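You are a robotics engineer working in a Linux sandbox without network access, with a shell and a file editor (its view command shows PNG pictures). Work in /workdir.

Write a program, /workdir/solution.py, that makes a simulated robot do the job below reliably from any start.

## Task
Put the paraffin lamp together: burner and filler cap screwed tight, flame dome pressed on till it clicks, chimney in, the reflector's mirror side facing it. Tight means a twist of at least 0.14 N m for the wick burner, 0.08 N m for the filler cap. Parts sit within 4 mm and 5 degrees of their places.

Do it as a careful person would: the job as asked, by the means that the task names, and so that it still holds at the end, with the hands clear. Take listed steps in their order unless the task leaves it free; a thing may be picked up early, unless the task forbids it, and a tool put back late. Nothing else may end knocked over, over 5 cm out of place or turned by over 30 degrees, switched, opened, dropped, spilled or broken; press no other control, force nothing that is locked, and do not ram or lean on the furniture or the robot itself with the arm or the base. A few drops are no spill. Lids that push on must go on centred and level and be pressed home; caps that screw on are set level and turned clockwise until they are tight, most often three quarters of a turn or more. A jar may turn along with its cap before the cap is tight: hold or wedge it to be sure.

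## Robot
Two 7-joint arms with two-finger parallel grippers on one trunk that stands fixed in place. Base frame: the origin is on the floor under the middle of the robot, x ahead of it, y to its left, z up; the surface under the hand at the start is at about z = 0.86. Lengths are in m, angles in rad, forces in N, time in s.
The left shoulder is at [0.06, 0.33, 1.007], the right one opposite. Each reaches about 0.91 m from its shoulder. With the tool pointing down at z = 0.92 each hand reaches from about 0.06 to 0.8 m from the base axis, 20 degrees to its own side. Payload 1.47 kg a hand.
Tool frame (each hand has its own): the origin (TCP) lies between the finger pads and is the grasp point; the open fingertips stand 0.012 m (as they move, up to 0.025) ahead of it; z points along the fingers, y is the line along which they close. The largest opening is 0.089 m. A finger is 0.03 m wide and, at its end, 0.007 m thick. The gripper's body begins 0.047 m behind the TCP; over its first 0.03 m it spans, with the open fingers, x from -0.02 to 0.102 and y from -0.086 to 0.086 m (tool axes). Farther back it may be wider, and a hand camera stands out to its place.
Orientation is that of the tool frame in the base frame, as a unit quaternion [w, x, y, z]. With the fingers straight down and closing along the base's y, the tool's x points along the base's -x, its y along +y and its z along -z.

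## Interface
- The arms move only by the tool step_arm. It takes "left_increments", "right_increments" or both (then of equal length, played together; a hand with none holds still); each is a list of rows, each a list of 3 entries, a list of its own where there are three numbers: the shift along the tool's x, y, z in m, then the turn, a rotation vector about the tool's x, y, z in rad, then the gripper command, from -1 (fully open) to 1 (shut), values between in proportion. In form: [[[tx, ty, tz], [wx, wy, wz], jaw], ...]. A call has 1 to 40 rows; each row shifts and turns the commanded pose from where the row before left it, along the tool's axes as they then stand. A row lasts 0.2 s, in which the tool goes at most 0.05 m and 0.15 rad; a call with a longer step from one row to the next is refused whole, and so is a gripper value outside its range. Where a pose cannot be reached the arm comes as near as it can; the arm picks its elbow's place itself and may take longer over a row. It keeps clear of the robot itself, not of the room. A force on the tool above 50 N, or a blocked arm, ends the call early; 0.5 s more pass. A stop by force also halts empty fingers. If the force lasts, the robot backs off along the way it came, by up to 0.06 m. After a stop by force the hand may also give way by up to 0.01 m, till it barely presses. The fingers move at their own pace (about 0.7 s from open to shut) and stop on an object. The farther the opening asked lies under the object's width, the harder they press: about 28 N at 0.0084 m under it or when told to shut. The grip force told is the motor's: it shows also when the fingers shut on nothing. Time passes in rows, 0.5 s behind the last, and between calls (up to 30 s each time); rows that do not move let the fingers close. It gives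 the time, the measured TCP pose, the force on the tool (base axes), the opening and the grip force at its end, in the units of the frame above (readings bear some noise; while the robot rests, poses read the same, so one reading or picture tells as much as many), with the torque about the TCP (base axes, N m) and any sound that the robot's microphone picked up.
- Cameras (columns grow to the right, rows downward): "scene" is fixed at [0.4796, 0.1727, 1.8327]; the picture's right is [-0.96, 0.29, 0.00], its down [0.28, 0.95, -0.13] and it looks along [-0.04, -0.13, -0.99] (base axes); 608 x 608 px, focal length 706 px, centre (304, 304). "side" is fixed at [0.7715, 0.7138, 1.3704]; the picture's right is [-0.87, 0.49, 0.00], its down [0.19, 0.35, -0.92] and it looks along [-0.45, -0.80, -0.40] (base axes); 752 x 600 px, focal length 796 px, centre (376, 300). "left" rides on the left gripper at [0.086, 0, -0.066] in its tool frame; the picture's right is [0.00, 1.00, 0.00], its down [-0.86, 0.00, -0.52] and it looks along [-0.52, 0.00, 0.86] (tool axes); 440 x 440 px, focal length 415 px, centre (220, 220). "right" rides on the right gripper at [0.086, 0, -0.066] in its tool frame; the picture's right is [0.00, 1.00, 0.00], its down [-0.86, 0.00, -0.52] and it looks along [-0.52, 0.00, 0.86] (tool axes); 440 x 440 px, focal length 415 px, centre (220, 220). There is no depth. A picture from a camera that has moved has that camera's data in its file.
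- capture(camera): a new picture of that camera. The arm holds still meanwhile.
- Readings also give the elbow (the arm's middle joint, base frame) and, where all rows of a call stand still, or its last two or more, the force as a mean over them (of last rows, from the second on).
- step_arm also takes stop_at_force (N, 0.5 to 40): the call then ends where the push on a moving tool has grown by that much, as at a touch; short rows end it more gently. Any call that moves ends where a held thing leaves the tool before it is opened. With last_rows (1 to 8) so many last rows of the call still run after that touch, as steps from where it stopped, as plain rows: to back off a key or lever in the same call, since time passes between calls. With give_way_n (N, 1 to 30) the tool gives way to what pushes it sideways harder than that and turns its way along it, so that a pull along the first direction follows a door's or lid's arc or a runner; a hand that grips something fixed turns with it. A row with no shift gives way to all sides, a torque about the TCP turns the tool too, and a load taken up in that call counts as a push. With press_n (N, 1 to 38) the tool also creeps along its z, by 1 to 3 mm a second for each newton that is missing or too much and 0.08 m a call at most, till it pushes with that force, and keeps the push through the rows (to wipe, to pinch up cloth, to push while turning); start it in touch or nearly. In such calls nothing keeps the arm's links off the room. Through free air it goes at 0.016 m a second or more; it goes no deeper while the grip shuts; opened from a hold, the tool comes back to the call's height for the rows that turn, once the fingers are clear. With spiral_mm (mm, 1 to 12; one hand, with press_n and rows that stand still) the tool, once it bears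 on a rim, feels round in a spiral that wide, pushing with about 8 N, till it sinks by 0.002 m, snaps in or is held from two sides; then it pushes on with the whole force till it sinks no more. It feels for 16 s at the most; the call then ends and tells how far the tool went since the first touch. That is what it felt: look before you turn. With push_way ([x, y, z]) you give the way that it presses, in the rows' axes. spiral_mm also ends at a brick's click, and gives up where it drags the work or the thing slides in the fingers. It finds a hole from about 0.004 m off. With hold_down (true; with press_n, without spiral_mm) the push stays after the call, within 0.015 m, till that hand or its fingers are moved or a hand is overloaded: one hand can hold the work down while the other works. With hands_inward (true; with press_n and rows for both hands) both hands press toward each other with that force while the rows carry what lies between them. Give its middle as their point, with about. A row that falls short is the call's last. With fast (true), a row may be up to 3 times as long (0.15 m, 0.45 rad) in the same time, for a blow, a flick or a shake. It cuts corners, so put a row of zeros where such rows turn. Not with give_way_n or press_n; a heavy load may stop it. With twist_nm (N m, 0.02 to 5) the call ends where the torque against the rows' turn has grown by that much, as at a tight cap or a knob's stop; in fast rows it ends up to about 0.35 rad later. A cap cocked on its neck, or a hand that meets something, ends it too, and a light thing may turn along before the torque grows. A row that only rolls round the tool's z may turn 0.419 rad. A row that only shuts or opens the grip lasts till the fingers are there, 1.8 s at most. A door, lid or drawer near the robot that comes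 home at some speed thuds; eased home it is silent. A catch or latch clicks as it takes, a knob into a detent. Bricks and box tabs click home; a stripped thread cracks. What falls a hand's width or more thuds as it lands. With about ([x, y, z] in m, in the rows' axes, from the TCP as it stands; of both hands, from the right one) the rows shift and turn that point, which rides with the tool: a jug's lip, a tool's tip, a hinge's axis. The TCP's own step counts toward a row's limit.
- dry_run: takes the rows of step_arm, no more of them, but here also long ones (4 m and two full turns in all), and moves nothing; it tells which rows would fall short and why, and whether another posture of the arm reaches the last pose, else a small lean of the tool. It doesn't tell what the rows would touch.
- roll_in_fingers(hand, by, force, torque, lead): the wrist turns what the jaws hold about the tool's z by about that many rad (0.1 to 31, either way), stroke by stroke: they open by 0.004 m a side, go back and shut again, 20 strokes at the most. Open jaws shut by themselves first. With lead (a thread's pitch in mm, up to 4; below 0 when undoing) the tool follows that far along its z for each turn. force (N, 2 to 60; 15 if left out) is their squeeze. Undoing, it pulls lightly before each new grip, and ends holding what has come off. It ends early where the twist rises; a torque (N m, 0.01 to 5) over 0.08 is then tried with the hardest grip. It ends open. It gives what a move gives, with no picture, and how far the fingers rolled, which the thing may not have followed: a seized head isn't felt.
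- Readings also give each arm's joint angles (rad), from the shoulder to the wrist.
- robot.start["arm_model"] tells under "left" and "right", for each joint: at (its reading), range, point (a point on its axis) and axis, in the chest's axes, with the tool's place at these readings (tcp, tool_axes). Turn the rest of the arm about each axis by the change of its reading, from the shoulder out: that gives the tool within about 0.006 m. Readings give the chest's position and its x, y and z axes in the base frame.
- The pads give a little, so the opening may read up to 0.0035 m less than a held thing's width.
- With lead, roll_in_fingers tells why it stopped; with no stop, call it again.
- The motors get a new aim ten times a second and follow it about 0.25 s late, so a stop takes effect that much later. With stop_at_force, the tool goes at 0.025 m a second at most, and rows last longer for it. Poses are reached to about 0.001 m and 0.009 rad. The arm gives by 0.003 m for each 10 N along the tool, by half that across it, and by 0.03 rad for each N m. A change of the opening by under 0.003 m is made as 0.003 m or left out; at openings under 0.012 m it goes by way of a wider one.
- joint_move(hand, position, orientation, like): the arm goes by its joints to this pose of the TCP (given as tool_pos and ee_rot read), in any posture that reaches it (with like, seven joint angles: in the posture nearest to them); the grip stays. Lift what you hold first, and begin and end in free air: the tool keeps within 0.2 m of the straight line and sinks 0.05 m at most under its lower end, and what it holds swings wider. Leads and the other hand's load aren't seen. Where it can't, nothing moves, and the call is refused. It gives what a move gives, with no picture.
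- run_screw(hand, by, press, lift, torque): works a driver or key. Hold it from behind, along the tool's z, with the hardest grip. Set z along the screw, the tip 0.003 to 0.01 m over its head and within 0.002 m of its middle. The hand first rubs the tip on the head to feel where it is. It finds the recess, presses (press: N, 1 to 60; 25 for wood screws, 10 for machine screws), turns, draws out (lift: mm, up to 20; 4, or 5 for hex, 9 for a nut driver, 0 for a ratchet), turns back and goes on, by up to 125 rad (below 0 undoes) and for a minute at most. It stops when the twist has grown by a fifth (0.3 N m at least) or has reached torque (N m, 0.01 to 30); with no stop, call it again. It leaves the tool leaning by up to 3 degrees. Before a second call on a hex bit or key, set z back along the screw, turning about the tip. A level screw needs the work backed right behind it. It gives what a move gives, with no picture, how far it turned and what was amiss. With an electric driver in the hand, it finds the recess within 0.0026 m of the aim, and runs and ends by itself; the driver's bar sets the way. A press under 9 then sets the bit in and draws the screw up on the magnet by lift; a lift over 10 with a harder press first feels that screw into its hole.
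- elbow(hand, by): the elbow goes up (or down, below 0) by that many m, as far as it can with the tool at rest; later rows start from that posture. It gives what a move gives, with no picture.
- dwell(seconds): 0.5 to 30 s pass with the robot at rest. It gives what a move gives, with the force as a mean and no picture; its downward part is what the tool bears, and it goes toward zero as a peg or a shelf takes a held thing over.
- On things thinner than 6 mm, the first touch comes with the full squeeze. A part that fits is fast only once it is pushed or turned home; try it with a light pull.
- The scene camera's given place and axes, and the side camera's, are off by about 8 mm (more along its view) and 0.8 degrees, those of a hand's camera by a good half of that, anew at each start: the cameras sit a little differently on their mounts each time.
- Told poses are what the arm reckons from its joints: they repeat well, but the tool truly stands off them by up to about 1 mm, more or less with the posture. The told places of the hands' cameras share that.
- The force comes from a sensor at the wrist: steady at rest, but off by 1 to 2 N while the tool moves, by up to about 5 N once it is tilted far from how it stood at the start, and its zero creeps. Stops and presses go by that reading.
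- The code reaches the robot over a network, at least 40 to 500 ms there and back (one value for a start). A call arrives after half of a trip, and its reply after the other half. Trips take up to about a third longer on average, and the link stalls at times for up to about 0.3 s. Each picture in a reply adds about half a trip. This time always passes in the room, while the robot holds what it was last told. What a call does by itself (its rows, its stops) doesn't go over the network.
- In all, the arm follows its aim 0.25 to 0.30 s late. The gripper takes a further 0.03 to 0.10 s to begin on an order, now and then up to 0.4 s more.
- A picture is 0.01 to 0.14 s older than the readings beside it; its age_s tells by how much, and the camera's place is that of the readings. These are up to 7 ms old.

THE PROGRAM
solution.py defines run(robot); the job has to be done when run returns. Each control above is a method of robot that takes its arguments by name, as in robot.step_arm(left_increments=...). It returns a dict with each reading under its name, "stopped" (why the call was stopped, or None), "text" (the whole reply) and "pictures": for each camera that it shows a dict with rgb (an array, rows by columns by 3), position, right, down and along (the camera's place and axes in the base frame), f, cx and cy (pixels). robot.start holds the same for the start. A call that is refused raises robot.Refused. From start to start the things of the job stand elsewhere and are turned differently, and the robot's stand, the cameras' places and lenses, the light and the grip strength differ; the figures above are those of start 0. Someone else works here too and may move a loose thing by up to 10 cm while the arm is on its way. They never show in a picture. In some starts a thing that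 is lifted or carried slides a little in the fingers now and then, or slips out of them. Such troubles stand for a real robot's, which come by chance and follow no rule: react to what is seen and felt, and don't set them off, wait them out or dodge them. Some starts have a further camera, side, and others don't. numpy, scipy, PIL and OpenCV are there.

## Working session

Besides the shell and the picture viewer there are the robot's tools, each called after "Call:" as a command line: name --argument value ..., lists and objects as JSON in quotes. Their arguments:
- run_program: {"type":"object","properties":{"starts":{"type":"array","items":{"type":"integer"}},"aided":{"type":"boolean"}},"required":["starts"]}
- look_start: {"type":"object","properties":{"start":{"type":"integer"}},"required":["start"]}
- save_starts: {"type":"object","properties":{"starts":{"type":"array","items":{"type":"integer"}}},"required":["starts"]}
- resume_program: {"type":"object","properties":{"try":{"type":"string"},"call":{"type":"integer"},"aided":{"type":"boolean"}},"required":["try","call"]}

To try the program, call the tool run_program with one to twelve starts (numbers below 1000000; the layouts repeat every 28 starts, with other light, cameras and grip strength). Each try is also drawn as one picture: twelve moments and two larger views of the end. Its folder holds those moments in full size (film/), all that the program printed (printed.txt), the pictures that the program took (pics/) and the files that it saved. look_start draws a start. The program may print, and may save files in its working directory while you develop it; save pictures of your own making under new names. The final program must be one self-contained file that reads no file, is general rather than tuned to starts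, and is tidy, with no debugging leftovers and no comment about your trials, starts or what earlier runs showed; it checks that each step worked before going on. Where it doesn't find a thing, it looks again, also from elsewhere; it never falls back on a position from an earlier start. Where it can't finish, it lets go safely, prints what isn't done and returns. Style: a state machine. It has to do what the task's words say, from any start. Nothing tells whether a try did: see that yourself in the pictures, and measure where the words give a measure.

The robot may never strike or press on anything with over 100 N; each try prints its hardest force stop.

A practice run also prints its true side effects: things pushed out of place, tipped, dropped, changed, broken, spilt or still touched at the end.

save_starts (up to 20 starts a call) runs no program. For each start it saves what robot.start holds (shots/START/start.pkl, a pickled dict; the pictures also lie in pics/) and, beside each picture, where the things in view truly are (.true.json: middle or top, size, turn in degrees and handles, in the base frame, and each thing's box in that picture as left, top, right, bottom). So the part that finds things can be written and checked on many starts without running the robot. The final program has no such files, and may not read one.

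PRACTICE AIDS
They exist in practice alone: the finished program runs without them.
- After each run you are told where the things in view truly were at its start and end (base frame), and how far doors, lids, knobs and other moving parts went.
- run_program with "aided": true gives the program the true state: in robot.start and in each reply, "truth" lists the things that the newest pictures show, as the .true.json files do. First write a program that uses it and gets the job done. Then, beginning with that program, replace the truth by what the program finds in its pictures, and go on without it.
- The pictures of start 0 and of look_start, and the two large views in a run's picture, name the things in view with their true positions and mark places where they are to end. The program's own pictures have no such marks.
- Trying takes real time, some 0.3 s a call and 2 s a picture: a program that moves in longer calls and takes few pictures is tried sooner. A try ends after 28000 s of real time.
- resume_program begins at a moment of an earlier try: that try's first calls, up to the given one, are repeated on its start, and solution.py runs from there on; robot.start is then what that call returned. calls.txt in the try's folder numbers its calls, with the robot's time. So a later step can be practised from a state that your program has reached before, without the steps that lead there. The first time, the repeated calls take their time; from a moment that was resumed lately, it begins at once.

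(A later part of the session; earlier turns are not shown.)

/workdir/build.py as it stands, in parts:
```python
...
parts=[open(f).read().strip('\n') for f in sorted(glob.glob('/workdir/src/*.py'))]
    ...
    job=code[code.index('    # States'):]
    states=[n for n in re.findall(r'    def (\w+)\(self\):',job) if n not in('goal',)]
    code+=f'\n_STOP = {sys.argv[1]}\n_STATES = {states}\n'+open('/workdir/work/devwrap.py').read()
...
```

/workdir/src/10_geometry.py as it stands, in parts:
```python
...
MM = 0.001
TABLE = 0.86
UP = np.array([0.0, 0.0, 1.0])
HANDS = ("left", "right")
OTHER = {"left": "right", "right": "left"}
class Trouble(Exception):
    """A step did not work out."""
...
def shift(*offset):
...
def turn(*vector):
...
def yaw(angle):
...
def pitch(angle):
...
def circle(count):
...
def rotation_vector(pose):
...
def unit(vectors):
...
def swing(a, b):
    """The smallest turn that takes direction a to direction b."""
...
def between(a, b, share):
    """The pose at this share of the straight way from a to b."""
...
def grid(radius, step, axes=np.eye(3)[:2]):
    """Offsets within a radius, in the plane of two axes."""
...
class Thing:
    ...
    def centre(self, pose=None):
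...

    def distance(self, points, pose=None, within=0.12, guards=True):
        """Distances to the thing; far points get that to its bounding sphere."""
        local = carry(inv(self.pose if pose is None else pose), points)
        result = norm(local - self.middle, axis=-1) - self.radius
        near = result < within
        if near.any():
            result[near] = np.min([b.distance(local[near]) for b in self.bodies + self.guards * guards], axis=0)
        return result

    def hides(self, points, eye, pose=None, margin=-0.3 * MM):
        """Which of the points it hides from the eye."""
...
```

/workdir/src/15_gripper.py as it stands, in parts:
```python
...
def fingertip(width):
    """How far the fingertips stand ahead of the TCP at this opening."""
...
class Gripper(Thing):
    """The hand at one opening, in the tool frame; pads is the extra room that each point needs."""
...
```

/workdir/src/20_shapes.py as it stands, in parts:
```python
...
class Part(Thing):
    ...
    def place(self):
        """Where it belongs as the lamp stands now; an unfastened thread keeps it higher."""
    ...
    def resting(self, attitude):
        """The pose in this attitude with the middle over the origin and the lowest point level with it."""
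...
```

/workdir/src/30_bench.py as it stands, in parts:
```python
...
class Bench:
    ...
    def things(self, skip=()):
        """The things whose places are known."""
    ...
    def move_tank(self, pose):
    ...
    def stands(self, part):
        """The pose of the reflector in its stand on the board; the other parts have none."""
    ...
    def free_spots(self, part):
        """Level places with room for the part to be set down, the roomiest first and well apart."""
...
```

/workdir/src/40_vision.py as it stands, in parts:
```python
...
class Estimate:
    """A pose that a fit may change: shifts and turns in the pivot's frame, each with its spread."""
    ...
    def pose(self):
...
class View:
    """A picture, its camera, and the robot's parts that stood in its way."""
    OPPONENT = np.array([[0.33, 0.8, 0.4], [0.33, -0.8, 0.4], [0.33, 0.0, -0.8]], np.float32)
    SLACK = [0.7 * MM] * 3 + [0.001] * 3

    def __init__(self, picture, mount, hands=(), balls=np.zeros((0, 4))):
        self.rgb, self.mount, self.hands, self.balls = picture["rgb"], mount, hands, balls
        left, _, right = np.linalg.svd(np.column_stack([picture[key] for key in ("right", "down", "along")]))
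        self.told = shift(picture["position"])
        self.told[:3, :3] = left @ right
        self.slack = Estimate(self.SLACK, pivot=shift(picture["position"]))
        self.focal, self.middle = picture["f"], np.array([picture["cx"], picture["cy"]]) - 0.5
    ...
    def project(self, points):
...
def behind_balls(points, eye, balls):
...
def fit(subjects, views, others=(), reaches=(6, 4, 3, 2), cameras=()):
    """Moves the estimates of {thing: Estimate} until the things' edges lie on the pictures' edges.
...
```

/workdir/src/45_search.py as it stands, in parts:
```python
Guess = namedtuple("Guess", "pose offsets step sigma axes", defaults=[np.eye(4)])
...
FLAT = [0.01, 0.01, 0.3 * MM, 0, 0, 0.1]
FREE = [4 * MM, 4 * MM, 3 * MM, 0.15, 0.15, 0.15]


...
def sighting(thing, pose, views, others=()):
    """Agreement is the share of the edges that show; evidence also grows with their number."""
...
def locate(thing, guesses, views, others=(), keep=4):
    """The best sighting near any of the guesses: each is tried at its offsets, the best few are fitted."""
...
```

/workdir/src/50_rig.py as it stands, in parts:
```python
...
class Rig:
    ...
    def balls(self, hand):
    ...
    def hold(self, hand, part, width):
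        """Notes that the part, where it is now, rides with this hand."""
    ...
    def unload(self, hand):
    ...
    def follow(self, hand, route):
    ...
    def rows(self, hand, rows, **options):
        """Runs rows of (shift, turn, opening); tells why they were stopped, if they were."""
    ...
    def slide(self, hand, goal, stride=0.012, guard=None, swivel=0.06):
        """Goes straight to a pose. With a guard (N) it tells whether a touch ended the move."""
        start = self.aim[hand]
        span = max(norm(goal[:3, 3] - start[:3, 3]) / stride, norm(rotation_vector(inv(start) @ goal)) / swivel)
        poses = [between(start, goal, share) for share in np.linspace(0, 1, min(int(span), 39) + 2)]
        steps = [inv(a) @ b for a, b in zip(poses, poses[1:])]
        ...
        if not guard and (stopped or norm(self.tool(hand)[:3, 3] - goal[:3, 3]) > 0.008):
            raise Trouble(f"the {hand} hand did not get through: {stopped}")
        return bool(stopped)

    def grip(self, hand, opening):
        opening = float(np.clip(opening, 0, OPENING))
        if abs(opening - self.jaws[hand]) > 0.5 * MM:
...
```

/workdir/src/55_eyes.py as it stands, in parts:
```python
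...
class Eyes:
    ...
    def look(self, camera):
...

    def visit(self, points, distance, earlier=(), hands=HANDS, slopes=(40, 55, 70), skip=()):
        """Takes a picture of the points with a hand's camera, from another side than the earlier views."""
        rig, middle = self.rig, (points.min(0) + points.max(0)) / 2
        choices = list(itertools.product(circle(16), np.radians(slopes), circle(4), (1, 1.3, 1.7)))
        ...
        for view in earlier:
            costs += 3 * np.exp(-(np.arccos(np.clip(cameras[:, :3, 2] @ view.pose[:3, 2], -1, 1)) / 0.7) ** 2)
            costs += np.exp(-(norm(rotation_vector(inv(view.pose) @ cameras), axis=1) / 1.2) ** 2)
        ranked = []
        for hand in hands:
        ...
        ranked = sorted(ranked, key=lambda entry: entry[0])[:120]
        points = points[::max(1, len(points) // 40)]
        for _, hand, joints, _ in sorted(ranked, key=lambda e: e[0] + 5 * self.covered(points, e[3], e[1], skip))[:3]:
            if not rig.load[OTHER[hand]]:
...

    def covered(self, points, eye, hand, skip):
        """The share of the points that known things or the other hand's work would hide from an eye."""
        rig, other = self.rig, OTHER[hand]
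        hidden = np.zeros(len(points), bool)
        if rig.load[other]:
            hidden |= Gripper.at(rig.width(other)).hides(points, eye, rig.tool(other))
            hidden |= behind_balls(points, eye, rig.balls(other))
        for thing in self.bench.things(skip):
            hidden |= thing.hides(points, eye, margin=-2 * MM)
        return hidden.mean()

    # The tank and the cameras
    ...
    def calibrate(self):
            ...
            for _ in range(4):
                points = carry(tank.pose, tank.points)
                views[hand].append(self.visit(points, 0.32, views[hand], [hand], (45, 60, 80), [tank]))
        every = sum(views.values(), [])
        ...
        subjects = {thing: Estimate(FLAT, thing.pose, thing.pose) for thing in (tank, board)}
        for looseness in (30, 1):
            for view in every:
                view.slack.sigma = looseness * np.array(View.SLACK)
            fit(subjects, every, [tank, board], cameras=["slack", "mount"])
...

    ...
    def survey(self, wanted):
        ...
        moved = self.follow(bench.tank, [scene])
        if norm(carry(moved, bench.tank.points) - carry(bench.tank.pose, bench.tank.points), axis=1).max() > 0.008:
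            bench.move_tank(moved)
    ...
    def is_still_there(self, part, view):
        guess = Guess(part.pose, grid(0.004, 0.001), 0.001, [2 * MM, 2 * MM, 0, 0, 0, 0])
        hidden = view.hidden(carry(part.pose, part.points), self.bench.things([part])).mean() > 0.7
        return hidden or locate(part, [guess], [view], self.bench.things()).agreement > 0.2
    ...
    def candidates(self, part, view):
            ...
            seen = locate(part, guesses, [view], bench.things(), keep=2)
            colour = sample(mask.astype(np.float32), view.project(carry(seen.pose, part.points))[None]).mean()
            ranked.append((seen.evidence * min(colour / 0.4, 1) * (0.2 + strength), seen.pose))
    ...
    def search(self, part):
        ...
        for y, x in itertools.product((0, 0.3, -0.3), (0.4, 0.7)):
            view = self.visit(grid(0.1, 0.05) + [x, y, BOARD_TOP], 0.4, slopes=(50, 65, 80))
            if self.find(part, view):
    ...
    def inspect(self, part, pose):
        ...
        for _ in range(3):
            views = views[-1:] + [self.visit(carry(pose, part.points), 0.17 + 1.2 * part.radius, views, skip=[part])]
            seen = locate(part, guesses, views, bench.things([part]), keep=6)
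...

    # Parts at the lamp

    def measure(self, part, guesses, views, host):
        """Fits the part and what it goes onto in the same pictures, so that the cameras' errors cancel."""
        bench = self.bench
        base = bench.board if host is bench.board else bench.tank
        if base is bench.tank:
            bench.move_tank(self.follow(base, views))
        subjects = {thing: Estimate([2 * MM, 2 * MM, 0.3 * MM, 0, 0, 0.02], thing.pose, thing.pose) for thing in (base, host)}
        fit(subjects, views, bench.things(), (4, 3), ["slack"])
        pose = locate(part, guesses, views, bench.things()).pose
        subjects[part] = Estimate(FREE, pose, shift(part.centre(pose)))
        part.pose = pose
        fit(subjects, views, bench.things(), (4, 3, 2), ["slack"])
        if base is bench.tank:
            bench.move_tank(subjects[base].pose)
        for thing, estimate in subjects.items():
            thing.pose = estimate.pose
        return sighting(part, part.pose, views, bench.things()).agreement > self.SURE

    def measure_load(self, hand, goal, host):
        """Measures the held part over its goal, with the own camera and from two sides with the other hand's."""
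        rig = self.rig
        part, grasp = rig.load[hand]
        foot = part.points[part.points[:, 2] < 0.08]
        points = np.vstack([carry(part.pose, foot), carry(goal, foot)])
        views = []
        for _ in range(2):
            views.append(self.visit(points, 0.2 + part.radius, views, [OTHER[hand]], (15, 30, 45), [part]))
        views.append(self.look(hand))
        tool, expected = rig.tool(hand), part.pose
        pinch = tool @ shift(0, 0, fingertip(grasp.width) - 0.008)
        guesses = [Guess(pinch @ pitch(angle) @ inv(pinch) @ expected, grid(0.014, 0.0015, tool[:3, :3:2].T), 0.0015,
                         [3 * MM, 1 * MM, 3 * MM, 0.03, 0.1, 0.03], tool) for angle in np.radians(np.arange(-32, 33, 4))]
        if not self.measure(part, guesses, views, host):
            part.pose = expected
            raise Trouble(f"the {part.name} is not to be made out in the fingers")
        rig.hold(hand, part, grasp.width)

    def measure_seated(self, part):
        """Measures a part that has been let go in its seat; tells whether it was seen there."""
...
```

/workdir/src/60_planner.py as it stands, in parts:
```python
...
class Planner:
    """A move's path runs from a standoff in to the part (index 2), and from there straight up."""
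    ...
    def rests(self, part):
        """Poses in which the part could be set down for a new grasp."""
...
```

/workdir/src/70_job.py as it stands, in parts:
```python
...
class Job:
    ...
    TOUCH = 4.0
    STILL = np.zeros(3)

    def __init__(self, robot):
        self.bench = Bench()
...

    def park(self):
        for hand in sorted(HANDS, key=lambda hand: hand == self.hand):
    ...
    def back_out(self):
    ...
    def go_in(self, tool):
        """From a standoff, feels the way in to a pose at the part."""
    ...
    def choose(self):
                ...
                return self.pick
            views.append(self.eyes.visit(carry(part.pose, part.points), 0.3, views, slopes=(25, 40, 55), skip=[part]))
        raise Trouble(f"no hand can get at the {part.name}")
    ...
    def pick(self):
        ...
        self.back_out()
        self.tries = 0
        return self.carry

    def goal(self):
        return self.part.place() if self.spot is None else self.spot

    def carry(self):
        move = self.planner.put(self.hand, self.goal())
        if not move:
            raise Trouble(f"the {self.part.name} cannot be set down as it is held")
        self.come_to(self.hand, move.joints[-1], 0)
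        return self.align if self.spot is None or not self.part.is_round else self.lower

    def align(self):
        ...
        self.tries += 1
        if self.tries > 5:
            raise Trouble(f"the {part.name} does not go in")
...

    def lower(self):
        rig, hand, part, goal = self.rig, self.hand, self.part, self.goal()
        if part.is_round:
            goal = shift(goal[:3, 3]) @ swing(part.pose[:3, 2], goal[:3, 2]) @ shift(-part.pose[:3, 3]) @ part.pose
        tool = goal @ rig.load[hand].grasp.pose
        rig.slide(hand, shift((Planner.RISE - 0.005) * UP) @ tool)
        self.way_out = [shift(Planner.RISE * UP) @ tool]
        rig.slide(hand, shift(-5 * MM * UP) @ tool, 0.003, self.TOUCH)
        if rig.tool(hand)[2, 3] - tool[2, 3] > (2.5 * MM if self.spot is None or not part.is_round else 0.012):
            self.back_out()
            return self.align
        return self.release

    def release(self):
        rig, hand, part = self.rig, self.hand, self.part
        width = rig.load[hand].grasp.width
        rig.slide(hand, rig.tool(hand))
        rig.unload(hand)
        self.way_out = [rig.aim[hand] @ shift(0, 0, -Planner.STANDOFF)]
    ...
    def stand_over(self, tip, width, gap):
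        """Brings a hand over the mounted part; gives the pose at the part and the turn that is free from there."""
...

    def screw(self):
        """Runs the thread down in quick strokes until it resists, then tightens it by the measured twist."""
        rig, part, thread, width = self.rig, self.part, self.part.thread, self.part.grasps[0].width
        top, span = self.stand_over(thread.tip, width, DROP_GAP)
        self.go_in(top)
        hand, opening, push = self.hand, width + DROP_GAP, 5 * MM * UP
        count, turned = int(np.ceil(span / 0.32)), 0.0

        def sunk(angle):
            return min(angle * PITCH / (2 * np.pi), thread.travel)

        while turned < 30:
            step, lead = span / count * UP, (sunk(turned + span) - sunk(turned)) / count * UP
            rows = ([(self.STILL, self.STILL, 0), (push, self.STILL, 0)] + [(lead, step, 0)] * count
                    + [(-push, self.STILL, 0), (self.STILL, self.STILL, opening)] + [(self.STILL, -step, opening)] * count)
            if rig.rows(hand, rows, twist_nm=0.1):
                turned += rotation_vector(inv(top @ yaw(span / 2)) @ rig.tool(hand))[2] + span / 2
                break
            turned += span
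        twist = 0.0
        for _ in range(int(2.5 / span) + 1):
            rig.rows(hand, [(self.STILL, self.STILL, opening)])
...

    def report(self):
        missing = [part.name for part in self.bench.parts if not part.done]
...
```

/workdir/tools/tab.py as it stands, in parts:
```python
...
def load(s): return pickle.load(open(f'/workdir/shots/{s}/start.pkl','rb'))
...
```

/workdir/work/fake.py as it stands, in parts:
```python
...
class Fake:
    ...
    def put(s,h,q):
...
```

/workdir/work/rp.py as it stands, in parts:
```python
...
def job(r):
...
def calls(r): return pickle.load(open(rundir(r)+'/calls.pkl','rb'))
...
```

```bash
cd /workdir; cp -r src work/bak/src2; python - <<'E'
import re
def sub(f,a,b):
    s=open('src/'+f).read(); assert s.count(a)==1,(f,a,s.count(a)); open('src/'+f,'w').write(s.replace(a,b))
sub('40_vision.py','SLACK = [0.7 * MM] * 3 + [0.001] * 3','SLACK = np.array([0.8 * MM] * 3 + [0.002] * 3)')
sub('45_search.py','FREE = [4 * MM, 4 * MM, 3 * MM, 0.15, 0.15, 0.15]','FREE = [4 * MM, 4 * MM, 3 * MM, 0.15, 0.15, 0.15]\nUNTURNED = [3 * MM, 3 * MM, 3 * MM, 0, 0, 0]')
sub('50_rig.py','''            raise Trouble(f"the {hand} hand did not get through: {stopped}")
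        return bool(stopped)''','''            raise Trouble(f"the {hand} hand did not get through: {stopped}")
        if stopped:
            way = (goal - start)[:3, 3]
            self.aim[hand] = between(start, goal, (self.tool(hand) - start)[:3, 3] @ way / (way @ way))
        return bool(stopped)''')
sub('55_eyes.py','''    def visit(self, points, distance, earlier=(), hands=HANDS, slopes=(40, 55, 70), skip=()):
        """Takes a picture of the points with a hand's camera, from another side than the earlier views."""
        rig, middle = self.rig, (points.min(0) + points.max(0)) / 2''','''    def visit(self, clouds, distance, earlier=(), hands=HANDS, slopes=(40, 55, 70), skip=()):
        """Takes a picture of some clouds of points with a hand's camera, from another side than the earlier views."""
        rig, middle = self.rig, (np.vstack(clouds).min(0) + np.vstack(clouds).max(0)) / 2''')
sub('55_eyes.py','''np.clip(cameras[:, :3, 2] @ view.pose[:3, 2], -1, 1)) / 0.7) ** 2)''','''np.clip(cameras[:, :3, 2] @ unit(middle - view.eye), -1, 1)) / 0.7) ** 2)''')
sub('55_eyes.py','''        points = points[::max(1, len(points) // 40)]
        for _, hand, joints, _ in sorted(ranked, key=lambda e: e[0] + 5 * self.covered(points, e[3], e[1], skip))[:3]:''','''        for _, hand, joints, _ in sorted(ranked, key=lambda e: e[0] + self.blindness(clouds, e[3], e[1], skip))[:3]:''')
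sub('55_eyes.py','''    def covered(self, points, eye, hand, skip):
        """The share of the points that known things or the other hand's work would hide from an eye."""
        rig, other = self.rig, OTHER[hand]
        hidden = np.zeros(len(points), bool)
        if rig.load[other]:
            hidden |= Gripper.at(rig.width(other)).hides(points, eye, rig.tool(other))
            hidden |= behind_balls(points, eye, rig.balls(other))
        for thing in self.bench.things(skip):
            hidden |= thing.hides(points, eye, margin=-2 * MM)
        return hidden.mean()
''','''    def blindness(self, clouds, eye, hand, skip):
        """A cost that grows as known things or the other hand's work hide the clouds from an eye."""
        rig, other, cost = self.rig, OTHER[hand], 0.0
        for points in clouds:
            points = points[::max(1, len(points) // 30)]
            hidden = np.zeros(len(points), bool)
            if rig.load[other]:
                hidden |= Gripper.at(rig.width(other)).hides(points, eye, rig.tool(other))
                hidden |= behind_balls(points, eye, rig.balls(other))
            for thing in self.bench.things(skip):
                hidden |= thing.hides(points, eye, margin=-2 * MM)
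            cost += 3 / (1.1 - hidden.mean())
        return cost
''')
sub('55_eyes.py','''                points = carry(tank.pose, tank.points)
                views[hand].append(self.visit(points, 0.32,''','''                views[hand].append(self.visit([tank.cloud()], 0.32,''')
sub('55_eyes.py','''        for looseness in (30, 1):
            for view in every:
                view.slack.sigma = looseness * np.array(View.SLACK)''','''        for looseness in (30, 2, 1, 1):
            for view in every:
                view.slack.sigma = looseness * View.SLACK''')
sub('55_eyes.py','norm(carry(moved, bench.tank.points) - carry(bench.tank.pose, bench.tank.points), axis=1)','norm(bench.tank.cloud(moved) - bench.tank.cloud(), axis=1)')
sub('55_eyes.py','view.hidden(carry(part.pose, part.points), self','view.hidden(part.cloud(), self')
sub('55_eyes.py','view.project(carry(seen.pose, part.points))','view.project(part.cloud(seen.pose))')
sub('55_eyes.py','self.visit(grid(0.1, 0.05) + [x, y, BOARD_TOP], 0.4','self.visit([grid(0.1, 0.05) + [x, y, BOARD_TOP]], 0.4')
sub('55_eyes.py','self.visit(carry(pose, part.points), 0.17','self.visit([part.cloud(pose)], 0.17')
sub('10_geometry.py','''    def distance(self, points, pose=None, within=0.12, guards=True):''','''    def cloud(self, pose=None):
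        return carry(self.pose if pose is None else pose, self.points)

    def distance(self, points, pose=None, within=0.12, guards=True):''')
s=open('src/55_eyes.py').read(); s=s[:s.index('    # Parts at the lamp')]+'''    # Parts at the lamp

    def measure(self, part, guesses, views, host):
        """Fits the part and what it goes onto in the same pictures, so that the cameras' errors cancel.

        The part keeps the attitude that it is expected to have unless one of the guesses fits clearly better.
        """
        bench = self.bench
        base = bench.board if host is bench.board else bench.tank
        if base is bench.tank:
            bench.move_tank(self.follow(base, views))
        for view in views:
            view.slack.sigma = 4 * View.SLACK
        subjects = {thing: Estimate([2 * MM, 2 * MM, 0.5 * MM, 0, 0, 0.02], thing.pose, thing.pose) for thing in (base, host)}
        fit(subjects, views, bench.things(), cameras=["slack"])
        expected = [Guess(shift(height * UP) @ part.pose, grid(0.004, 0.001), 0.001, UNTURNED) for height in (-2 * MM, 0, 2 * MM)]
        calm, turned = (locate(part, choice, views, bench.things()) for choice in (expected, guesses))
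        part.pose, sigma = (turned.pose, FREE) if turned.evidence > 1.1 * calm.evidence else (calm.pose, UNTURNED)
        subjects[part] = Estimate(sigma, part.pose, shift(part.centre()))
        fit(subjects, views, bench.things(), (3, 2), ["slack"])
        if base is bench.tank:
            bench.move_tank(subjects[base].pose)
        for thing, estimate in subjects.items():
            thing.pose = estimate.pose
        return sighting(part, part.pose, views, bench.things()).agreement > self.SURE

    def measure_load(self, hand, goal, host):
        """Measures the held part over its goal, with the own camera and from two sides with the other hand's."""
        rig, views = self.rig, [self.look(hand)]
        part, grasp = rig.load[hand]
        foot = part.points[part.points[:, 2] < 0.06]
        clouds = [carry(part.pose, foot), carry(goal, foot) + 0.02 * UP]
        for _ in range(2):
            views.append(self.visit(clouds, 0.2 + part.radius, views, [OTHER[hand]], (15, 30, 45), [part]))
        tool, expected = rig.tool(hand), part.pose
        pinch = tool @ shift(0, 0, fingertip(grasp.width) - 0.008)
        guesses = [Guess(pinch @ pitch(angle) @ inv(pinch) @ expected, grid(0.014, 0.0015, tool[:3, :3:2].T), 0.0015,
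                         [3 * MM, 1 * MM, 3 * MM, 0.03, 0.1, 0.03], tool) for angle in np.radians(np.arange(-32, 33, 4))]
        if not self.measure(part, guesses, views, host):
            part.pose = expected
            raise Trouble(f"the {part.name} is not to be made out in the fingers")
        rig.hold(hand, part, grasp.width)

    def measure_seated(self, part):
        """Measures a part that has been let go in its seat; tells whether it was seen there."""
        views, home = [], part.host.pose @ part.seat
        for _ in range(2):
            views.append(self.visit([part.cloud()], 0.2 + part.radius, views, slopes=(30, 45), skip=[part]))
        guesses = [Guess(shift(0, 0, height) @ home, grid(0.006, 0.001), 0.001, FREE) for height in np.arange(7) * 2 * MM]
        return self.measure(part, guesses, views, part.host)
'''
open('src/55_eyes.py','w').write(s)
sub('70_job.py','self.eyes.visit(carry(part.pose, part.points), 0.3,','self.eyes.visit([part.cloud()], 0.3,')
sub('70_job.py','''    STILL = np.zeros(3)
''','''    STILL = np.zeros(3)
    FEELERS = [STILL] + [yaw(angle)[:3, 0] * 1.9 * MM for angle in circle(6)[[0, 3, 1, 4, 2, 5]]]
''')
s=open('src/70_job.py').read()
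a=s.index('    def lower(self):'); b=s.index('    def release(self):')
s=s[:a]+'''    def lower(self):
        """Lowers the part by touch; where it lands on a rim, it tries again a little to each side."""
        rig, hand, part, goal = self.rig, self.hand, self.part, self.goal()
        if part.is_round:
            goal = shift(goal[:3, 3]) @ swing(part.pose[:3, 2], goal[:3, 2]) @ shift(-part.pose[:3, 3]) @ part.pose
        tool = goal @ rig.load[hand].grasp.pose
        self.way_out, hover = [shift(Planner.RISE * UP) @ tool], Planner.RISE - 0.005
        for offset in self.FEELERS:
            rig.slide(hand, shift(offset + hover * UP) @ tool)
            rig.slide(hand, shift(offset - 6 * MM * UP) @ tool, 0.003, self.TOUCH)
            height = rig.tool(hand)[2, 3] - tool[2, 3]
            if height < (3.8 * MM if self.is_tight_fit() else 0.015):
                return self.release
            hover = height + 3.5 * MM
        self.back_out()
        return self.align

'''+s[b:]
s=s.replace('''    def goal(self):
        return self.part.place() if self.spot is None else self.spot

''','')
s=s.replace('''    def park(self):''','''    def goal(self):
        return self.part.place() if self.spot is None else self.spot

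    def is_tight_fit(self):
        """Whether the part goes to its seat or its stand, not just down on a level spot."""
        return self.spot is None or any(np.allclose(self.spot, stand) for stand in self.bench.stands(self.part))

    def park(self):''')
s=s.replace("return self.align if self.spot is None or not self.part.is_round else self.lower","return self.align if self.is_tight_fit() else self.lower")
s=s.replace("if self.tries > 5:","if self.tries > 4:")
a=s.index('    def screw(self):'); b=s.index('        twist = 0.0\n')
s=s[:a]+'''    def screw(self):
        """Runs the thread down stroke by stroke until it resists, then tightens it by the measured twist."""
        rig, part, thread, width = self.rig, self.part, self.part.thread, self.part.grasps[0].width
        top, span = self.stand_over(thread.tip, width, DROP_GAP)
        self.go_in(top)
        hand, opening, push = self.hand, width + DROP_GAP, 5 * MM * UP
        count, turned = int(np.ceil(span / 0.15)), 0.0

        def sunk(angle):
            return min(angle * PITCH / (2 * np.pi), thread.travel)

        while turned < 30:
            step, lead = span / count * UP, (sunk(turned + span) - sunk(turned)) / count * UP
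            if rig.rows(hand, [(self.STILL, self.STILL, 0), (push, self.STILL, 0)] + [(lead, step, 0)] * count, twist_nm=0.1):
                turned += rotation_vector(inv(top @ yaw(span / 2)) @ rig.tool(hand))[2] + span / 2
                break
            back = [(self.STILL, -span / (count // 2 + 1) * UP, opening)] * (count // 2 + 1)
            rig.rows(hand, [(-push, self.STILL, 0), (self.STILL, self.STILL, opening)] + back)
            turned += span
'''+s[b:]
a=s.index('        self.tries = 0\n        for self.spot in self.planner.rests'); b=s.index('    def report(self):')
s=s[:a]+'''        self.tries, part = 0, self.part
        as_held = part.resting(shift(-part.pose[:3, 3]) @ part.pose)
        for self.spot in self.planner.rests(part) + [shift(spot) @ as_held for spot in self.bench.free_spots(part)]:
            if self.planner.put(hand, self.spot):
                return self.carry
        return self.let_go

    def let_go(self):
        """The last resort: lowers the load straight down until it rests on something, and opens the fingers."""
        rig, hand = self.rig, self.hand
        self.way_out, width = [rig.aim[hand]], rig.width(hand)
        rig.slide(hand, shift((TABLE - self.part.cloud()[:, 2].min() - 0.01) * UP) @ rig.aim[hand], 0.005, self.TOUCH)
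        rig.unload(hand)
        self.part.pose = None
        rig.grip(hand, width + PICK_GAP)
        self.back_out()
        return self.survey

    def finish(self):
        self.park()
        return self.report

'''+s[b:]
s=s.replace('''        self.tries, part = 0, self.part
        as_held''','''        self.tries, part = 0, self.part
        if self.setbacks[part] > self.SETBACKS:
            return self.let_go
        as_held''')
open('src/70_job.py','w').write(s)
s=open('build.py').read().replace("if n not in('goal',)","if n not in('goal','is_tight_fit')"); open('build.py','w').write(s)
E
python build.py "{}"; cd work; cat > t.py <<'E'
from rp import *
r='012'; j=job(r); b=j.bench; cap=b.parts[1]
C={n:o for n,k,a,o in calls(r)}
def tool(o,h):
    w,x,y,z=o[h+'_ee_rot']; return shift(o[h+'_tool_pos'])@turn(Rotation.from_quat([x,y,z,w]).as_rotvec())
T189=tool(C[189],'right')
for N in ([181,187,188],[196,202,203],[211,217,218],[226,231,232],[240,246,247],[253,258,259]):
    V=[view(j,r,n) for n in N]; it=iter(V[::-1])
    j.eyes.look=lambda *a,**k: next(it); j.eyes.visit=j.eyes.look
    T=j.rig.tool('right'); cap.pose=T@shift(0,0,0.0318)@pitch(np.pi); j.rig.hold('right',cap,0.0266)
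    t=time.time()
    try: j.eyes.measure_load('right',cap.place(),b.tank)
    except Trouble as e: print(e)
    neck=(b.tank.pose@FILLER)[:3,3]; foot=cap.pose[:3,3]; ft=carry(inv(T),foot)[0]; tgt=neck-T189[:3,:3]@ft
    print(N,'target',(tgt[:2]*1000).round(1),'height',round((foot[2]-neck[2]-.0685)*1000,1),round((T[2,3]-0.9712)*1000,1),'foot in tool',(ft*1000).round(1),(inv(T)@cap.pose)[:3,2].round(3),round(time.time()-t,1))
E
OMP_NUM_THREADS=1 python t.py; OMP_NUM_THREADS=1 python fake.py 2>&1 | tail -5; sed -n 1,200p fake.py | head -80
```

```text
1878 lines
[181, 187, 188] target [546.7 -82.7] height 34.6 36.9 foot in tool [ 0.  -0.3 33.4] [ 0.  0. -1.] 2.3
[196, 202, 203] target [546.5 -82.8] height 37.0 39.3 foot in tool [ 0.2 -0.2 32.9] [ 0. -0. -1.] 2.3
[211, 217, 218] target [546.7 -82.7] height 36.8 39.2 foot in tool [ 0.1 -0.4 33. ] [ 0.  0. -1.] 2.3
[226, 231, 232] target [547.2 -87.3] height 41.1 39.3 foot in tool [ 5.  -0.9 29.3] [ 0.  0. -1.] 2.4
[240, 246, 247] target [547.2 -87. ] height 40.2 38.6 foot in tool [ 4.6 -0.9 29.7] [ 0. -0. -1.] 2.4
[253, 258, 259] target [546.6 -86.9] height 43.5 35.5 foot in tool [ 3.9 -0.5 23.6] [ 0.582  0.005 -0.813] 2.4
  File "<string>", line 211, in hides
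    return sqrt(add.reduce(s, axis=axis, keepdims=keepdims))
                ~~~~~~~~~~^^^^^^^^^^^^^^^^^^^^^^^^^^^^^^^^^
numpy.exceptions.AxisError: axis 1 is out of bounds for array of dimension 1
from dev import *
exec(src())
np.set_printoptions(precision=3,suppress=True,linewidth=200)
class Fake:
    class Refused(Exception): pass
    def __init__(s,st):
        s.start=load(st); s.r=dict(s.start); s.arms={h:Arm(s.start['arm_model'][h],np.array(s.start['chest position'])) for h in HANDS}; s.n=0
    def put(s,h,q):
        a=s.arms[h]; T=a.forward(q)[0][0]; s.r=dict(s.r); s.r[h+'_joint angles']=(q*a.signs).tolist(); s.r[h+'_tool_pos']=T[:3,3].tolist(); s.r[h+'_ee_rot']=np.roll(Rotation.from_matrix(T[:3,:3]).as_quat(),1).tolist(); return s.r
    def joint_move(s,hand,position,orientation,like):
        s.n+=1; return s.put(hand,s.arms[hand].signs*like)
    def dwell(s,seconds): return s.r
    def step_arm(s,**k):
        for h in HANDS:
            if h+'_increments' in k: s.r[h+'_gripper_width']=(1-k[h+'_increments'][-1][2])/2*OPENING
        return s.r
    def capture(s,camera):
        p=dict(s.start['pictures'][camera])
        if camera in HANDS:
            T=lambda r:shift(r[camera+'_tool_pos'])@turn(Rotation.from_quat(np.roll(r[camera+'_ee_rot'],-1)).as_rotvec())
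            M=T(s.r)@inv(T(s.start)); p['position']=carry(M,np.array(p['position']))[0]
            for k in('right','down','along'): p[k]=M[:3,:3]@p[k]
        return dict(pictures={camera:p})
if __name__=='__main__':
  for st in (6,0,18):
    f=Fake(st); j=Job(f); t0=time.time(); j.park(); print('parked',f.n,time.time()-t0)
    j.eyes.find_tank(); b=j.bench; print(b.tank.pose[:3,3],b.board.pose[:3,3],time.time()-t0)
    for h in HANDS:
        V=[]
        for k in range(4):
            t0=time.time(); n=f.n; V.append(j.eyes.visit(carry(b.tank.pose,b.tank.points),.32,V,[h],(45,60,80),[b.tank])); v=V[-1]
            print(h,f.n-n,v.pose[:3,2],v.pose[:3,1],norm(v.eye-b.tank.centre()).round(2),j.rig.joints(h),round(time.time()-t0,1))
```

```bash
cd /workdir; sed -i 's/visit(carry(b.tank.pose,b.tank.points),/visit([b.tank.cloud()],/; s/for st in (6,0,18)/for st in (6,)/' work/fake.py; cd work; OMP_NUM_THREADS=1 python fake.py 2>&1 | tail -9 | cut -c1-150
```

```text
[ 0.556 -0.001  0.872] [0.581 0.    0.872] 1.4486737251281738
left 2 [-0.    -0.174 -0.985] [-0.     0.985 -0.174] 0.32 [-0.069  0.084 -0.11   1.683 -0.725  1.305  1.565] 0.2
left 2 [ 0.653  0.271 -0.707] [0.653 0.271 0.707] 0.32 [-0.907  0.161  0.046  1.476  0.225  1.431  1.864] 0.2
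left 2 [ 0.    -0.707 -0.707] [ 0.    -0.707  0.707] 0.32 [-0.272  0.15  -0.046  1.49  -0.226  1.428 -1.865] 0.2
left 1 [-0.16   0.066 -0.985] [-0.91   0.377  0.174] 0.32 [-0.639  0.064  0.018  1.598  0.09   1.122 -0.253] 0.2
right 4 [-0.     0.174 -0.985] [ 0.    -0.985 -0.174] 0.32 [ 0.072  0.076  0.109  1.692  0.727  1.303 -1.567] 0.3
right 2 [ 0.653 -0.271 -0.707] [ 0.653 -0.271  0.707] 0.32 [ 0.906  0.146 -0.046  1.5   -0.225  1.422 -1.864] 0.3
right 2 [-0.     0.707 -0.707] [-0.     0.707  0.707] 0.32 [0.265 0.154 0.046 1.489 0.225 1.427 1.856] 0.2
right 1 [-0.16  -0.066 -0.985] [-0.91  -0.377  0.174] 0.32 [ 0.64   0.069 -0.018  1.594 -0.09   1.119  0.253] 0.2
```

Call:
run_program --starts '[6,1,0,2]' --aided true

```text
start 6: the program ran to its end; ended at 826 s after 402 calls; force stops 0; side effects: none; picture: runs/014_start6/film.png
truly, at the start (base frame, m): lamp chimney middle [0.457, 0.149, 0.954], turned 77.0 degrees; lamp reflector middle [0.645, 0.13, 0.95], turned -90.0 degrees; filler cap middle [0.484, -0.18, 0.881], turned 25.0 degrees; wick burner middle [0.508, -0.27, 0.886], turned -69.0 degrees; flame dome middle [0.663, -0.16, 0.887], turned 58.0 degrees; lamp tank middle [0.547, -0.025, 0.913], turned -90.0 degrees; lamp board middle [0.572, -0.025, 0.88], turned -90.0 degrees
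truly, at the end (base frame, m): lamp chimney middle [0.547, -0.024, 1.04], turned 69.0 degrees; lamp reflector middle [0.603, -0.025, 1.004], turned -91.0 degrees; filler cap middle [0.547, -0.082, 0.936], turned 8.0 degrees; wick burner middle [0.547, -0.022, 0.954], turned -162.0 degrees; flame dome middle [0.548, -0.024, 0.973], turned 39.0 degrees
truly, parts that move: pressing cup slides from 0 (shut) to 82 (open) mm: -0 at the start, -0 to -0 on the way, -0 at the end; nut cracker lever turns from -75 (shut) to 4 (open) degrees: -75 at the start, -75 to -75 on the way, -75 at the end; filter tap turns from 0 (shut) to 90 (open) degrees: 0 at the start, 0 to 0 on the way, 0 at the end
None
 681.0    #325 step_arm stop: ommanded pose now lies on the row's line, as far along as the tool got heard: None
 684.6    #327 step_arm stop: ommanded pose now lies on the row's line, as far along as the tool got heard: None
 684.6 RELEASE chimney #327 (1131 s real)
 684.6   height -0.8 [ 0.3  0.4 -0.2]
 688.6 FASTEN chimney #330 (1137 s real)
 688.6 CHECK chimney #330 (1137 s real)
 712.9   measure True [(339, 0.47), (343, 0.6)] misfit [ 0.8 -0.9  0. ] at [ 0.5478 -0.0235  1.0383] tilt 0.0 | err [-0.2  0.5 -1.7] true tilt 0 | tank  err [ 0.3  0.4 -2.9] true tilt 0
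 712.9 SURVEY chimney #343 (1168 s real)
 720.7 CHOOSE reflector #347 (1177 s real)
 720.7   plan ('left', 0.7, 'tool tilt 31', 'lean 31', 0.0043, None)
 720.7 PICK reflector #347 (1177 s real)
 728.2   confirm #352 [ 1.6  5.2 -0. ] at [0.6434 0.1287 0.9517] tilt 1.4 | err [-2.6 -1.3  1.7] true tilt 2
Setback: the reflector has been moved.
 728.2 RECOVER reflector #352 (1185 s real)
 728.2 SURVEY reflector #352 (1185 s real)
 752.1   shows reflector True [(361, 0.38), (364, 0.72)] at [0.6432 0.1301 0.9501] tilt 1.8 | err [-2.8  0.1  0.1] true tilt 2
 752.1 CHOOSE reflector #364 (1216 s real)
 752.1   plan ('left', 0.7, 'tool tilt 30', 'lean 31', 0.0043, None)
 752.1 PICK reflector #364 (1216 s real)
 760.0   confirm #368 [0.8 4.6 0. ] at [0.6432 0.1301 0.9501] tilt 1.8 | err [-2.8  0.1  0.1] true tilt 2
 766.2   hold left 0.0065 part in tool [-37.4  -9.  137.8] [ 0.52   0.    -0.854]
 767.7 CARRY reflector #372 (1235 s real)
 771.2 ALIGN reflector #374 (1241 s real)
 789.9   measure True [(376, 0.28), (380, 0.62), (386, 0.56)] misfit [ 4.  41.5  0.7] at [ 0.6036 -0.0274  1.0458] tilt 0.1 | err [-1.4  0.6 -0.2] true tilt 2 | tank  err [-0.8  0.2 -1.6] true tilt 0
 789.9   hold left 0.0065 part in tool [-35.1  -7.  140.8] [ 0.52   0.    -0.854]
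 789.9 LOWER reflector #386 (1282 s real)
 800.9    #388 step_arm stop: ommanded pose now lies on the row's line, as far along as the tool got heard: None
 800.9 RELEASE reflector #388 (1300 s real)
 800.9   height -0.0 [-0.1 -0.2 -1.8]
 804.8 FASTEN reflector #391 (1308 s real)
 804.8 CHECK reflector #391 (1308 s real)
 818.8   measure True [(396, 0.53), (400, 0.6)] misfit [ 0.7 -0.3  1.6] at [ 0.6028 -0.0238  1.0037] tilt 1.6 | err [-0.2  1.2 -0.3] true tilt 2 | tank  err [-0.2  0.5 -1.8] true tilt 0
 818.8 SURVEY reflector #400 (1327 s real)
 818.8 FINISH reflector #400 (1327 s real)
 826.1 REPORT reflector #402 (1334 s real)
The lamp is together.

start 1: the program ran to its end; ended at 290 s after 129 calls; force stops 0; side effects: none; picture: runs/014_start1/film.png
truly, at the start (base frame, m): lamp chimney middle [0.618, 0.151, 0.954], turned -76.0 degrees; lamp reflector middle [0.695, 0.13, 0.95], turned -90.0 degrees; filler cap middle [0.71, -0.059, 0.881], turned -38.0 degrees; wick burner middle [0.528, -0.241, 0.898], turned -13.0 degrees; flame dome middle [0.599, -0.207, 0.887], turned -19.0 degrees; lamp tank middle [0.597, -0.025, 0.913], turned -90.0 degrees; lamp board middle [0.622, -0.025, 0.88], turned -90.0 degrees
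truly, at the end (base frame, m): lamp chimney middle [0.618, 0.151, 0.954], turned -76.0 degrees; lamp reflector middle [0.695, 0.13, 0.95], turned -90.0 degrees; filler cap middle [0.71, -0.059, 0.881], turned -38.0 degrees; wick burner middle [0.597, -0.027, 0.954], turned -8.0 degrees; flame dome middle [0.599, -0.207, 0.887], turned -19.0 degrees; lamp tank middle [0.598, -0.025, 0.913], turned -90.0 degrees; lamp board middle [0.622, -0.025, 0.88], turned -90.0 degrees; pecan middle [0.875, -0.075, 0.87], turned -10.0 degrees; soda bottle middle [0.86, -0.2, 0.96], turned -90.0 degrees; pecan middle [0.875, -0.13, 0.87], turned -10.0 degrees; pecan middle [0.92, -0.075, 0.87], turned -10.0 degrees; nut cracker middle [0.92, 0.01, 0.897], turned -90.0 degrees; pecan middle [0.92, -0.13, 0.87], turned -10.0 degrees; nut cracker lever middle [0.974, 0.01, 1.066], turned to -75.0 degrees (shut -75.0, open 4.0); tumbler middle [0.93, 0.15, 0.903], turned -90.0 degrees; orange half middle [0.802, 0.302, 0.891], turned -90.0 degrees
truly, parts that move: nut cracker lever turns from -75 (shut) to 4 (open) degrees: -75 at the start, -75 to -75 on the way, -75 at the end
tilt 0.8 | err [-0.9  0.7 -0.1] true tilt 0
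 164.9   shows filler cap True [(78, 0.7), (82, 0.52)] at [ 0.7092 -0.0582  0.8806] tilt 1.6 | err [-0.8  0.8 -0.4] true tilt 0
 164.9 CHOOSE wick burner #82 (203 s real)
 164.9   plan ('right', 0.8, 'tool tilt 0', 'lean 0', 0.0576, None)
 164.9 PICK wick burner #82 (205 s real)
 174.9   confirm #87 [-1.1  0.5 -0.1] at [ 0.5285 -0.2382  0.8978] tilt 0.1 | err [ 0.5  2.8 -0.2] true tilt 0
 181.4   hold right 0.0577 part in tool [ 0.   0.  47.4] [-0. -0. -1.]
 182.9 CARRY wick burner #91 (227 s real)
 186.1 ALIGN wick burner #93 (233 s real)
 203.8   measure True [(95, 0.57), (100, 0.58), (104, 0.58)] misfit [ 1.5 52.5  0.2] at [ 0.5976 -0.0243  1.0066] tilt 0.2 | err [-0.4  2.7  1.6] true tilt 1 | tank  err [-0.6  0.5  0.3] true tilt 0
 203.8   hold right 0.0577 part in tool [ 0.4 -0.  45.8] [-0. -0. -1.]
 203.8 LOWER wick burner #104 (269 s real)
 213.6    #106 step_arm stop: ommanded pose now lies on the row's line, as far along as the tool got heard: None
 213.6 RELEASE wick burner #106 (286 s real)
 213.6   height 0.3 [ 0.2  1.2 -0.1]
 217.4 FASTEN wick burner #109 (292 s real)
 217.4 SCREW wick burner #109 (292 s real)
 217.4   stroke ('right', 4.6)
 288.8    #127 step_arm stop: e grew by the amount asked; the commanded pose is now the measured one heard: None
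 290.0    REFUSED step_arm row 1 steps farther than a row can; nothing moved
Traceback (most recent call last):
  File "solution.py", line 1876, in run
    try: job.run()
         ~~~~~~~^^
  File "solution.py", line 1519, in run
    state = state()
  File "solution.py", line 1871, in g
    return f(self)
  File "solution.py", line 1708, in screw
    rig.slide(hand, start, swivel=0.3)
    ~~~~~~~~~^^^^^^^^^^^^^^^^^^^^^^^^^
  File "solution.py", line 1125, in slide
    stopped = self.rows(hand, rows, **({"stop_at_force": guard} if guard else {}))
  File "solution.py", line 1114, in rows
    stopped = self.call("step_arm", **{f"{hand}_increments": increments}, **options)
  File "solution.py", line 931, in call
    self.reading = getattr(self.robot, control)(**arguments)
                   ~~~~~~~~~~~~~~~~~~~~~~~~~~~~^^^^^^^^^^^^^
  File "solution.py", line 1826, in g
    try: o = f(**a)
             ~^^^^^
Refused: row 1 steps farther than a row can; nothing moved

start 0: the program ran to its end; ended at 479 s after 250 calls; force stops 0; side effects: none; picture: runs/014_start0/film.png
truly, at the start (base frame, m): lamp chimney middle [0.474, 0.283, 0.954], turned -158.0 degrees; lamp reflector middle [0.595, 0.23, 0.95], turned -90.0 degrees; filler cap middle [0.689, -0.075, 0.869], turned -75.0 degrees; wick burner middle [0.505, -0.113, 0.898], turned 146.0 degrees; flame dome middle [0.433, -0.164, 0.88], turned -8.0 degrees; lamp tank middle [0.497, 0.075, 0.913], turned -90.0 degrees; wiping cloth middle [0.493, -0.383, 0.863], its own corners [[0.415, -0.299, 0.866], [0.41, -0.456, 0.863], [0.567, -0.464, 0.865], [0.572, -0.306, 0.863]], 100% lying open; lamp board middle [0.522, 0.075, 0.88], turned -90.0 degrees; mug middle [0.636, -0.347, 0.906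], turned -70.0 degrees
truly, at the end (base frame, m): lamp chimney middle [0.474, 0.283, 0.954], turned -158.0 degrees; lamp reflector middle [0.596, 0.23, 0.95], turned -90.0 degrees; filler cap middle [0.498, 0.015, 0.937], turned 173.0 degrees; wick burner middle [0.499, 0.076, 0.954], turned 149.0 degrees; flame dome middle [0.433, -0.164, 0.88], turned -10.0 degrees; lamp tank middle [0.498, 0.073, 0.913], turned -90.0 degrees; lamp board middle [0.522, 0.075, 0.88], turned -90.0 degrees; soda bottle middle [0.76, -0.1, 0.96], turned -90.0 degrees; pecan middle [0.775, 0.025, 0.87], turned -10.0 degrees; pecan middle [0.775, -0.03, 0.87], turned -10.0 degrees; pecan middle [0.82, 0.025, 0.87], turned -10.0 degrees; pecan middle [0.82, -0.03, 0.87], turned -10.0 degrees; nut cracker middle [0.82, 0.11, 0.897], turned -90.0 degrees; mug middle [0.636, -0.347, 0.906], turned -70.0 degrees; tumbler middle [0.83, 0.25, 0.903], turned -90.0 degrees; wiping cloth middle [0.493, -0.383, 0.863], its own corners [[0.415, -0.299, 0.866], [0.41, -0.456, 0.863], [0.567, -0.464, 0.865], [0.572, -0.306, 0.863]], 100% lying open
truly, parts that move: nut cracker lever turns from -75 (shut) to 4 (open) degrees: -75 at the start, -75 to -75 on the way, -75 at the end; soda maker head turns from 0 (shut) to 80 (open) degrees: 80 at the start, 80 to 80 on the way, 80 at the end; filter tap turns from 0 (shut) to 90 (open) degrees: 0 at the start, 0 to 0 on the way, 0 at the end
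4   shows filler cap True [(166, 0.54), (169, 0.59)] at [ 0.3022 -0.0181  0.8736] tilt 90.4 | err [-0.8 -0.1 -0.4] true tilt 90
 323.4 SURVEY filler cap #169 (515 s real)
 329.7 CHOOSE filler cap #173 (522 s real)
 329.7   plan ('left', 4.0, 'tool tilt 0', 'lean 90', 0.0266, None)
 329.7 PICK filler cap #173 (524 s real)
 339.8   confirm #179 [ 0.3 -1.7 -0.3] at [ 0.3022 -0.0181  0.8736] tilt 90.4 | err [-0.8 -0.1 -0.4] true tilt 90
 345.0   hold left 0.0264 part in tool [-22.   -0.   14.8] [ 1.  0. -0.]
 346.4 CARRY filler cap #183 (543 s real)
 349.7 ALIGN filler cap #185 (549 s real)
 359.8   measure True [(187, 0.52), (191, 0.33), (194, 0.32)] misfit [ 1.7 52.1  0. ] at [0.497  0.0172 0.988 ] tilt 0.0 | err [-0.   0.2 -0. ] true tilt 0 | tank  err [-0.9 -1.4 -0.4] true tilt 0
 359.8   hold left 0.0264 part in tool [-20.8  -0.1  15.1] [ 1.  0. -0.]
 359.8 LOWER filler cap #194 (570 s real)
 366.6    #196 step_arm stop: ommanded pose now lies on the row's line, as far along as the tool got heard: None
 366.6 RELEASE filler cap #196 (582 s real)
 366.6   height -1.0 [ 0.6 -0.7  1. ]
 370.0 FASTEN filler cap #199 (587 s real)
 370.0 SCREW filler cap #199 (587 s real)
 370.0   stroke ('left', 0.9)
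 477.8    #248 step_arm stop: e grew by the amount asked; the commanded pose is now the measured one heard: None
 478.8    REFUSED step_arm row 1 steps farther than a row can; nothing moved
Traceback (most recent call last):
  File "solution.py", line 1876, in run
    try: job.run()
         ~~~~~~~^^
  File "solution.py", line 1519, in run
    state = state()
  File "solution.py", line 1871, in g
    return f(self)
  File "solution.py", line 1708, in screw
    rig.slide(hand, start, swivel=0.3)
    ~~~~~~~~~^^^^^^^^^^^^^^^^^^^^^^^^^
  File "solution.py", line 1125, in slide
    stopped = self.rows(hand, rows, **({"stop_at_force": guard} if guard else {}))
  File "solution.py", line 1114, in rows
    stopped = self.call("step_arm", **{f"{hand}_increments": increments}, **options)
  File "solution.py", line 931, in call
    self.reading = getattr(self.robot, control)(**arguments)
                   ~~~~~~~~~~~~~~~~~~~~~~~~~~~~^^^^^^^^^^^^^
  File "solution.py", line 1826, in g
    try: o = f(**a)
             ~^^^^^
Refused: row 1 steps farther than a row can; nothing moved

start 2: the program ran to its end; ended at 265 s after 124 calls; force stops 0; side effects: none; picture: runs/014_start2/film.png
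truly, at the start (base frame, m): lamp chimney middle [0.361, 0.178, 0.886], turned 86.0 degrees; lamp reflector middle [0.695, 0.18, 0.95], turned -90.0 degrees; filler cap middle [0.638, 0.213, 0.881], turned -11.0 degrees; wick burner middle [0.538, -0.214, 0.892], turned -9.0 degrees; flame dome middle [0.695, -0.211, 0.881], turned -137.0 degrees; lamp tank middle [0.597, 0.025, 0.913], turned -90.0 degrees; middle table drawer middle [0.45, -0.05, 0.753], slid to 0.0 (shut 0.0, open 0.312); lamp board middle [0.622, 0.025, 0.88], turned -90.0 degrees
truly, at the end (base frame, m): lamp chimney middle [0.361, 0.178, 0.886], turned 86.0 degrees; lamp reflector middle [0.695, 0.18, 0.95], turned -90.0 degrees; filler cap middle [0.638, 0.213, 0.881], turned -11.0 degrees; wick burner middle [0.6, 0.024, 0.954], turned 65.0 degrees; flame dome middle [0.695, -0.212, 0.881], turned -138.0 degrees; lamp tank middle [0.597, 0.025, 0.913], turned -90.0 degrees; lamp board middle [0.622, 0.025, 0.88], turned -90.0 degrees; middle table drawer middle [0.45, -0.05, 0.753], slid to 0.0 (shut 0.0, open 0.312); pecan middle [0.875, -0.025, 0.87], turned -10.0 degrees; soda bottle middle [0.86, -0.15, 0.96], turned -90.0 degrees; pecan middle [0.875, -0.08, 0.87], turned -10.0 degrees; pecan middle [0.92, -0.025, 0.87], turned -10.0 degrees; nut cracker middle [0.92, 0.06, 0.897], turned -90.0 degrees; pecan middle [0.92, -0.08, 0.87], turned -10.0 degrees; nut cracker lever middle [0.974, 0.06, 1.066], turned to -75.0 degrees (shut -75.0, open 4.0); tumbler middle [0.93, 0.2, 0.903], turned -90.0 degrees
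truly, parts that move: middle table drawer slides from 0 (shut) to 312 (open) mm: 0 at the start, 0 to 0 on the way, 0 at the end; nut cracker lever turns from -75 (shut) to 4 (open) degrees: -75 at the start, -75 to -75 on the way, -75 at the end; filter tap turns from 0 (shut) to 90 (open) degrees: 0 at the start, 0 to 0 on the way, 0 at the end; right table drawer slides from 0 (shut) to 312 (open) mm: 0 at the start, 0 to 0 on the way, 0 at the end; soda maker head turns from 0 (shut) to 80 (open) degrees: 80 at the start, 80 to 80 on the way, 80 at the end
err [-0.8  0.2 -1.6] true tilt 27
 142.6   shows filler cap True [(73, 0.67), (76, 0.69)] at [0.6378 0.2128 0.8806] tilt 0.1 | err [-0.2 -0.2 -0.4] true tilt 0
 142.6 CHOOSE wick burner #76 (178 s real)
 142.6   plan ('right', 0.9, 'tool tilt 30', 'lean 60', 0.0576, None)
 142.6 PICK wick burner #76 (180 s real)
 157.8   confirm #84 [ 0.3 -0.9  0.8] at [ 0.5385 -0.2114  0.8936] tilt 29.7 | err [0.5 2.6 1.6] true tilt 30
 164.4   hold right 0.0564 part in tool [38.9  0.  32.2] [-0.866 -0.    -0.5  ]
 165.9 CARRY wick burner #88 (205 s real)
 168.5 ALIGN wick burner #90 (210 s real)
 178.4   measure True [(92, 0.65), (95, 0.57), (98, 0.58)] misfit [ 0.7 52.   0.2] at [0.597  0.0259 1.0062] tilt 0.2 | err [-2.   2.9  1.2] true tilt 0 | tank  err [-0.5  1.4  0.4] true tilt 0
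 178.4   hold right 0.0564 part in tool [38.8  0.7 31.5] [-0.866  0.    -0.5  ]
 178.4 LOWER wick burner #98 (233 s real)
 187.2    #100 step_arm stop: ommanded pose now lies on the row's line, as far along as the tool got heard: None
 187.2 RELEASE wick burner #100 (247 s real)
 187.2   height 0.2 [ 0.8 -0.6  0. ]
 190.8 FASTEN wick burner #103 (253 s real)
 190.8 SCREW wick burner #103 (253 s real)
 190.8   stroke ('left', 4.6)
 264.0    #122 step_arm stop: e grew by the amount asked; the commanded pose is now the measured one heard: None
 265.1    REFUSED step_arm row 1 steps farther than a row can; nothing moved
Traceback (most recent call last):
  File "solution.py", line 1876, in run
    try: job.run()
         ~~~~~~~^^
  File "solution.py", line 1519, in run
    state = state()
  File "solution.py", line 1871, in g
    return f(self)
  File "solution.py", line 1708, in screw
    rig.slide(hand, start, swivel=0.3)
    ~~~~~~~~~^^^^^^^^^^^^^^^^^^^^^^^^^
  File "solution.py", line 1125, in slide
    stopped = self.rows(hand, rows, **({"stop_at_force": guard} if guard else {}))
  File "solution.py", line 1114, in rows
    stopped = self.call("step_arm", **{f"{hand}_increments": increments}, **options)
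  File "solution.py", line 931, in call
    self.reading = getattr(self.robot, control)(**arguments)
                   ~~~~~~~~~~~~~~~~~~~~~~~~~~~~^^^^^^^^^^^^^
  File "solution.py", line 1826, in g
    try: o = f(**a)
             ~^^^^^
Refused: row 1 steps farther than a row can; nothing moved
```

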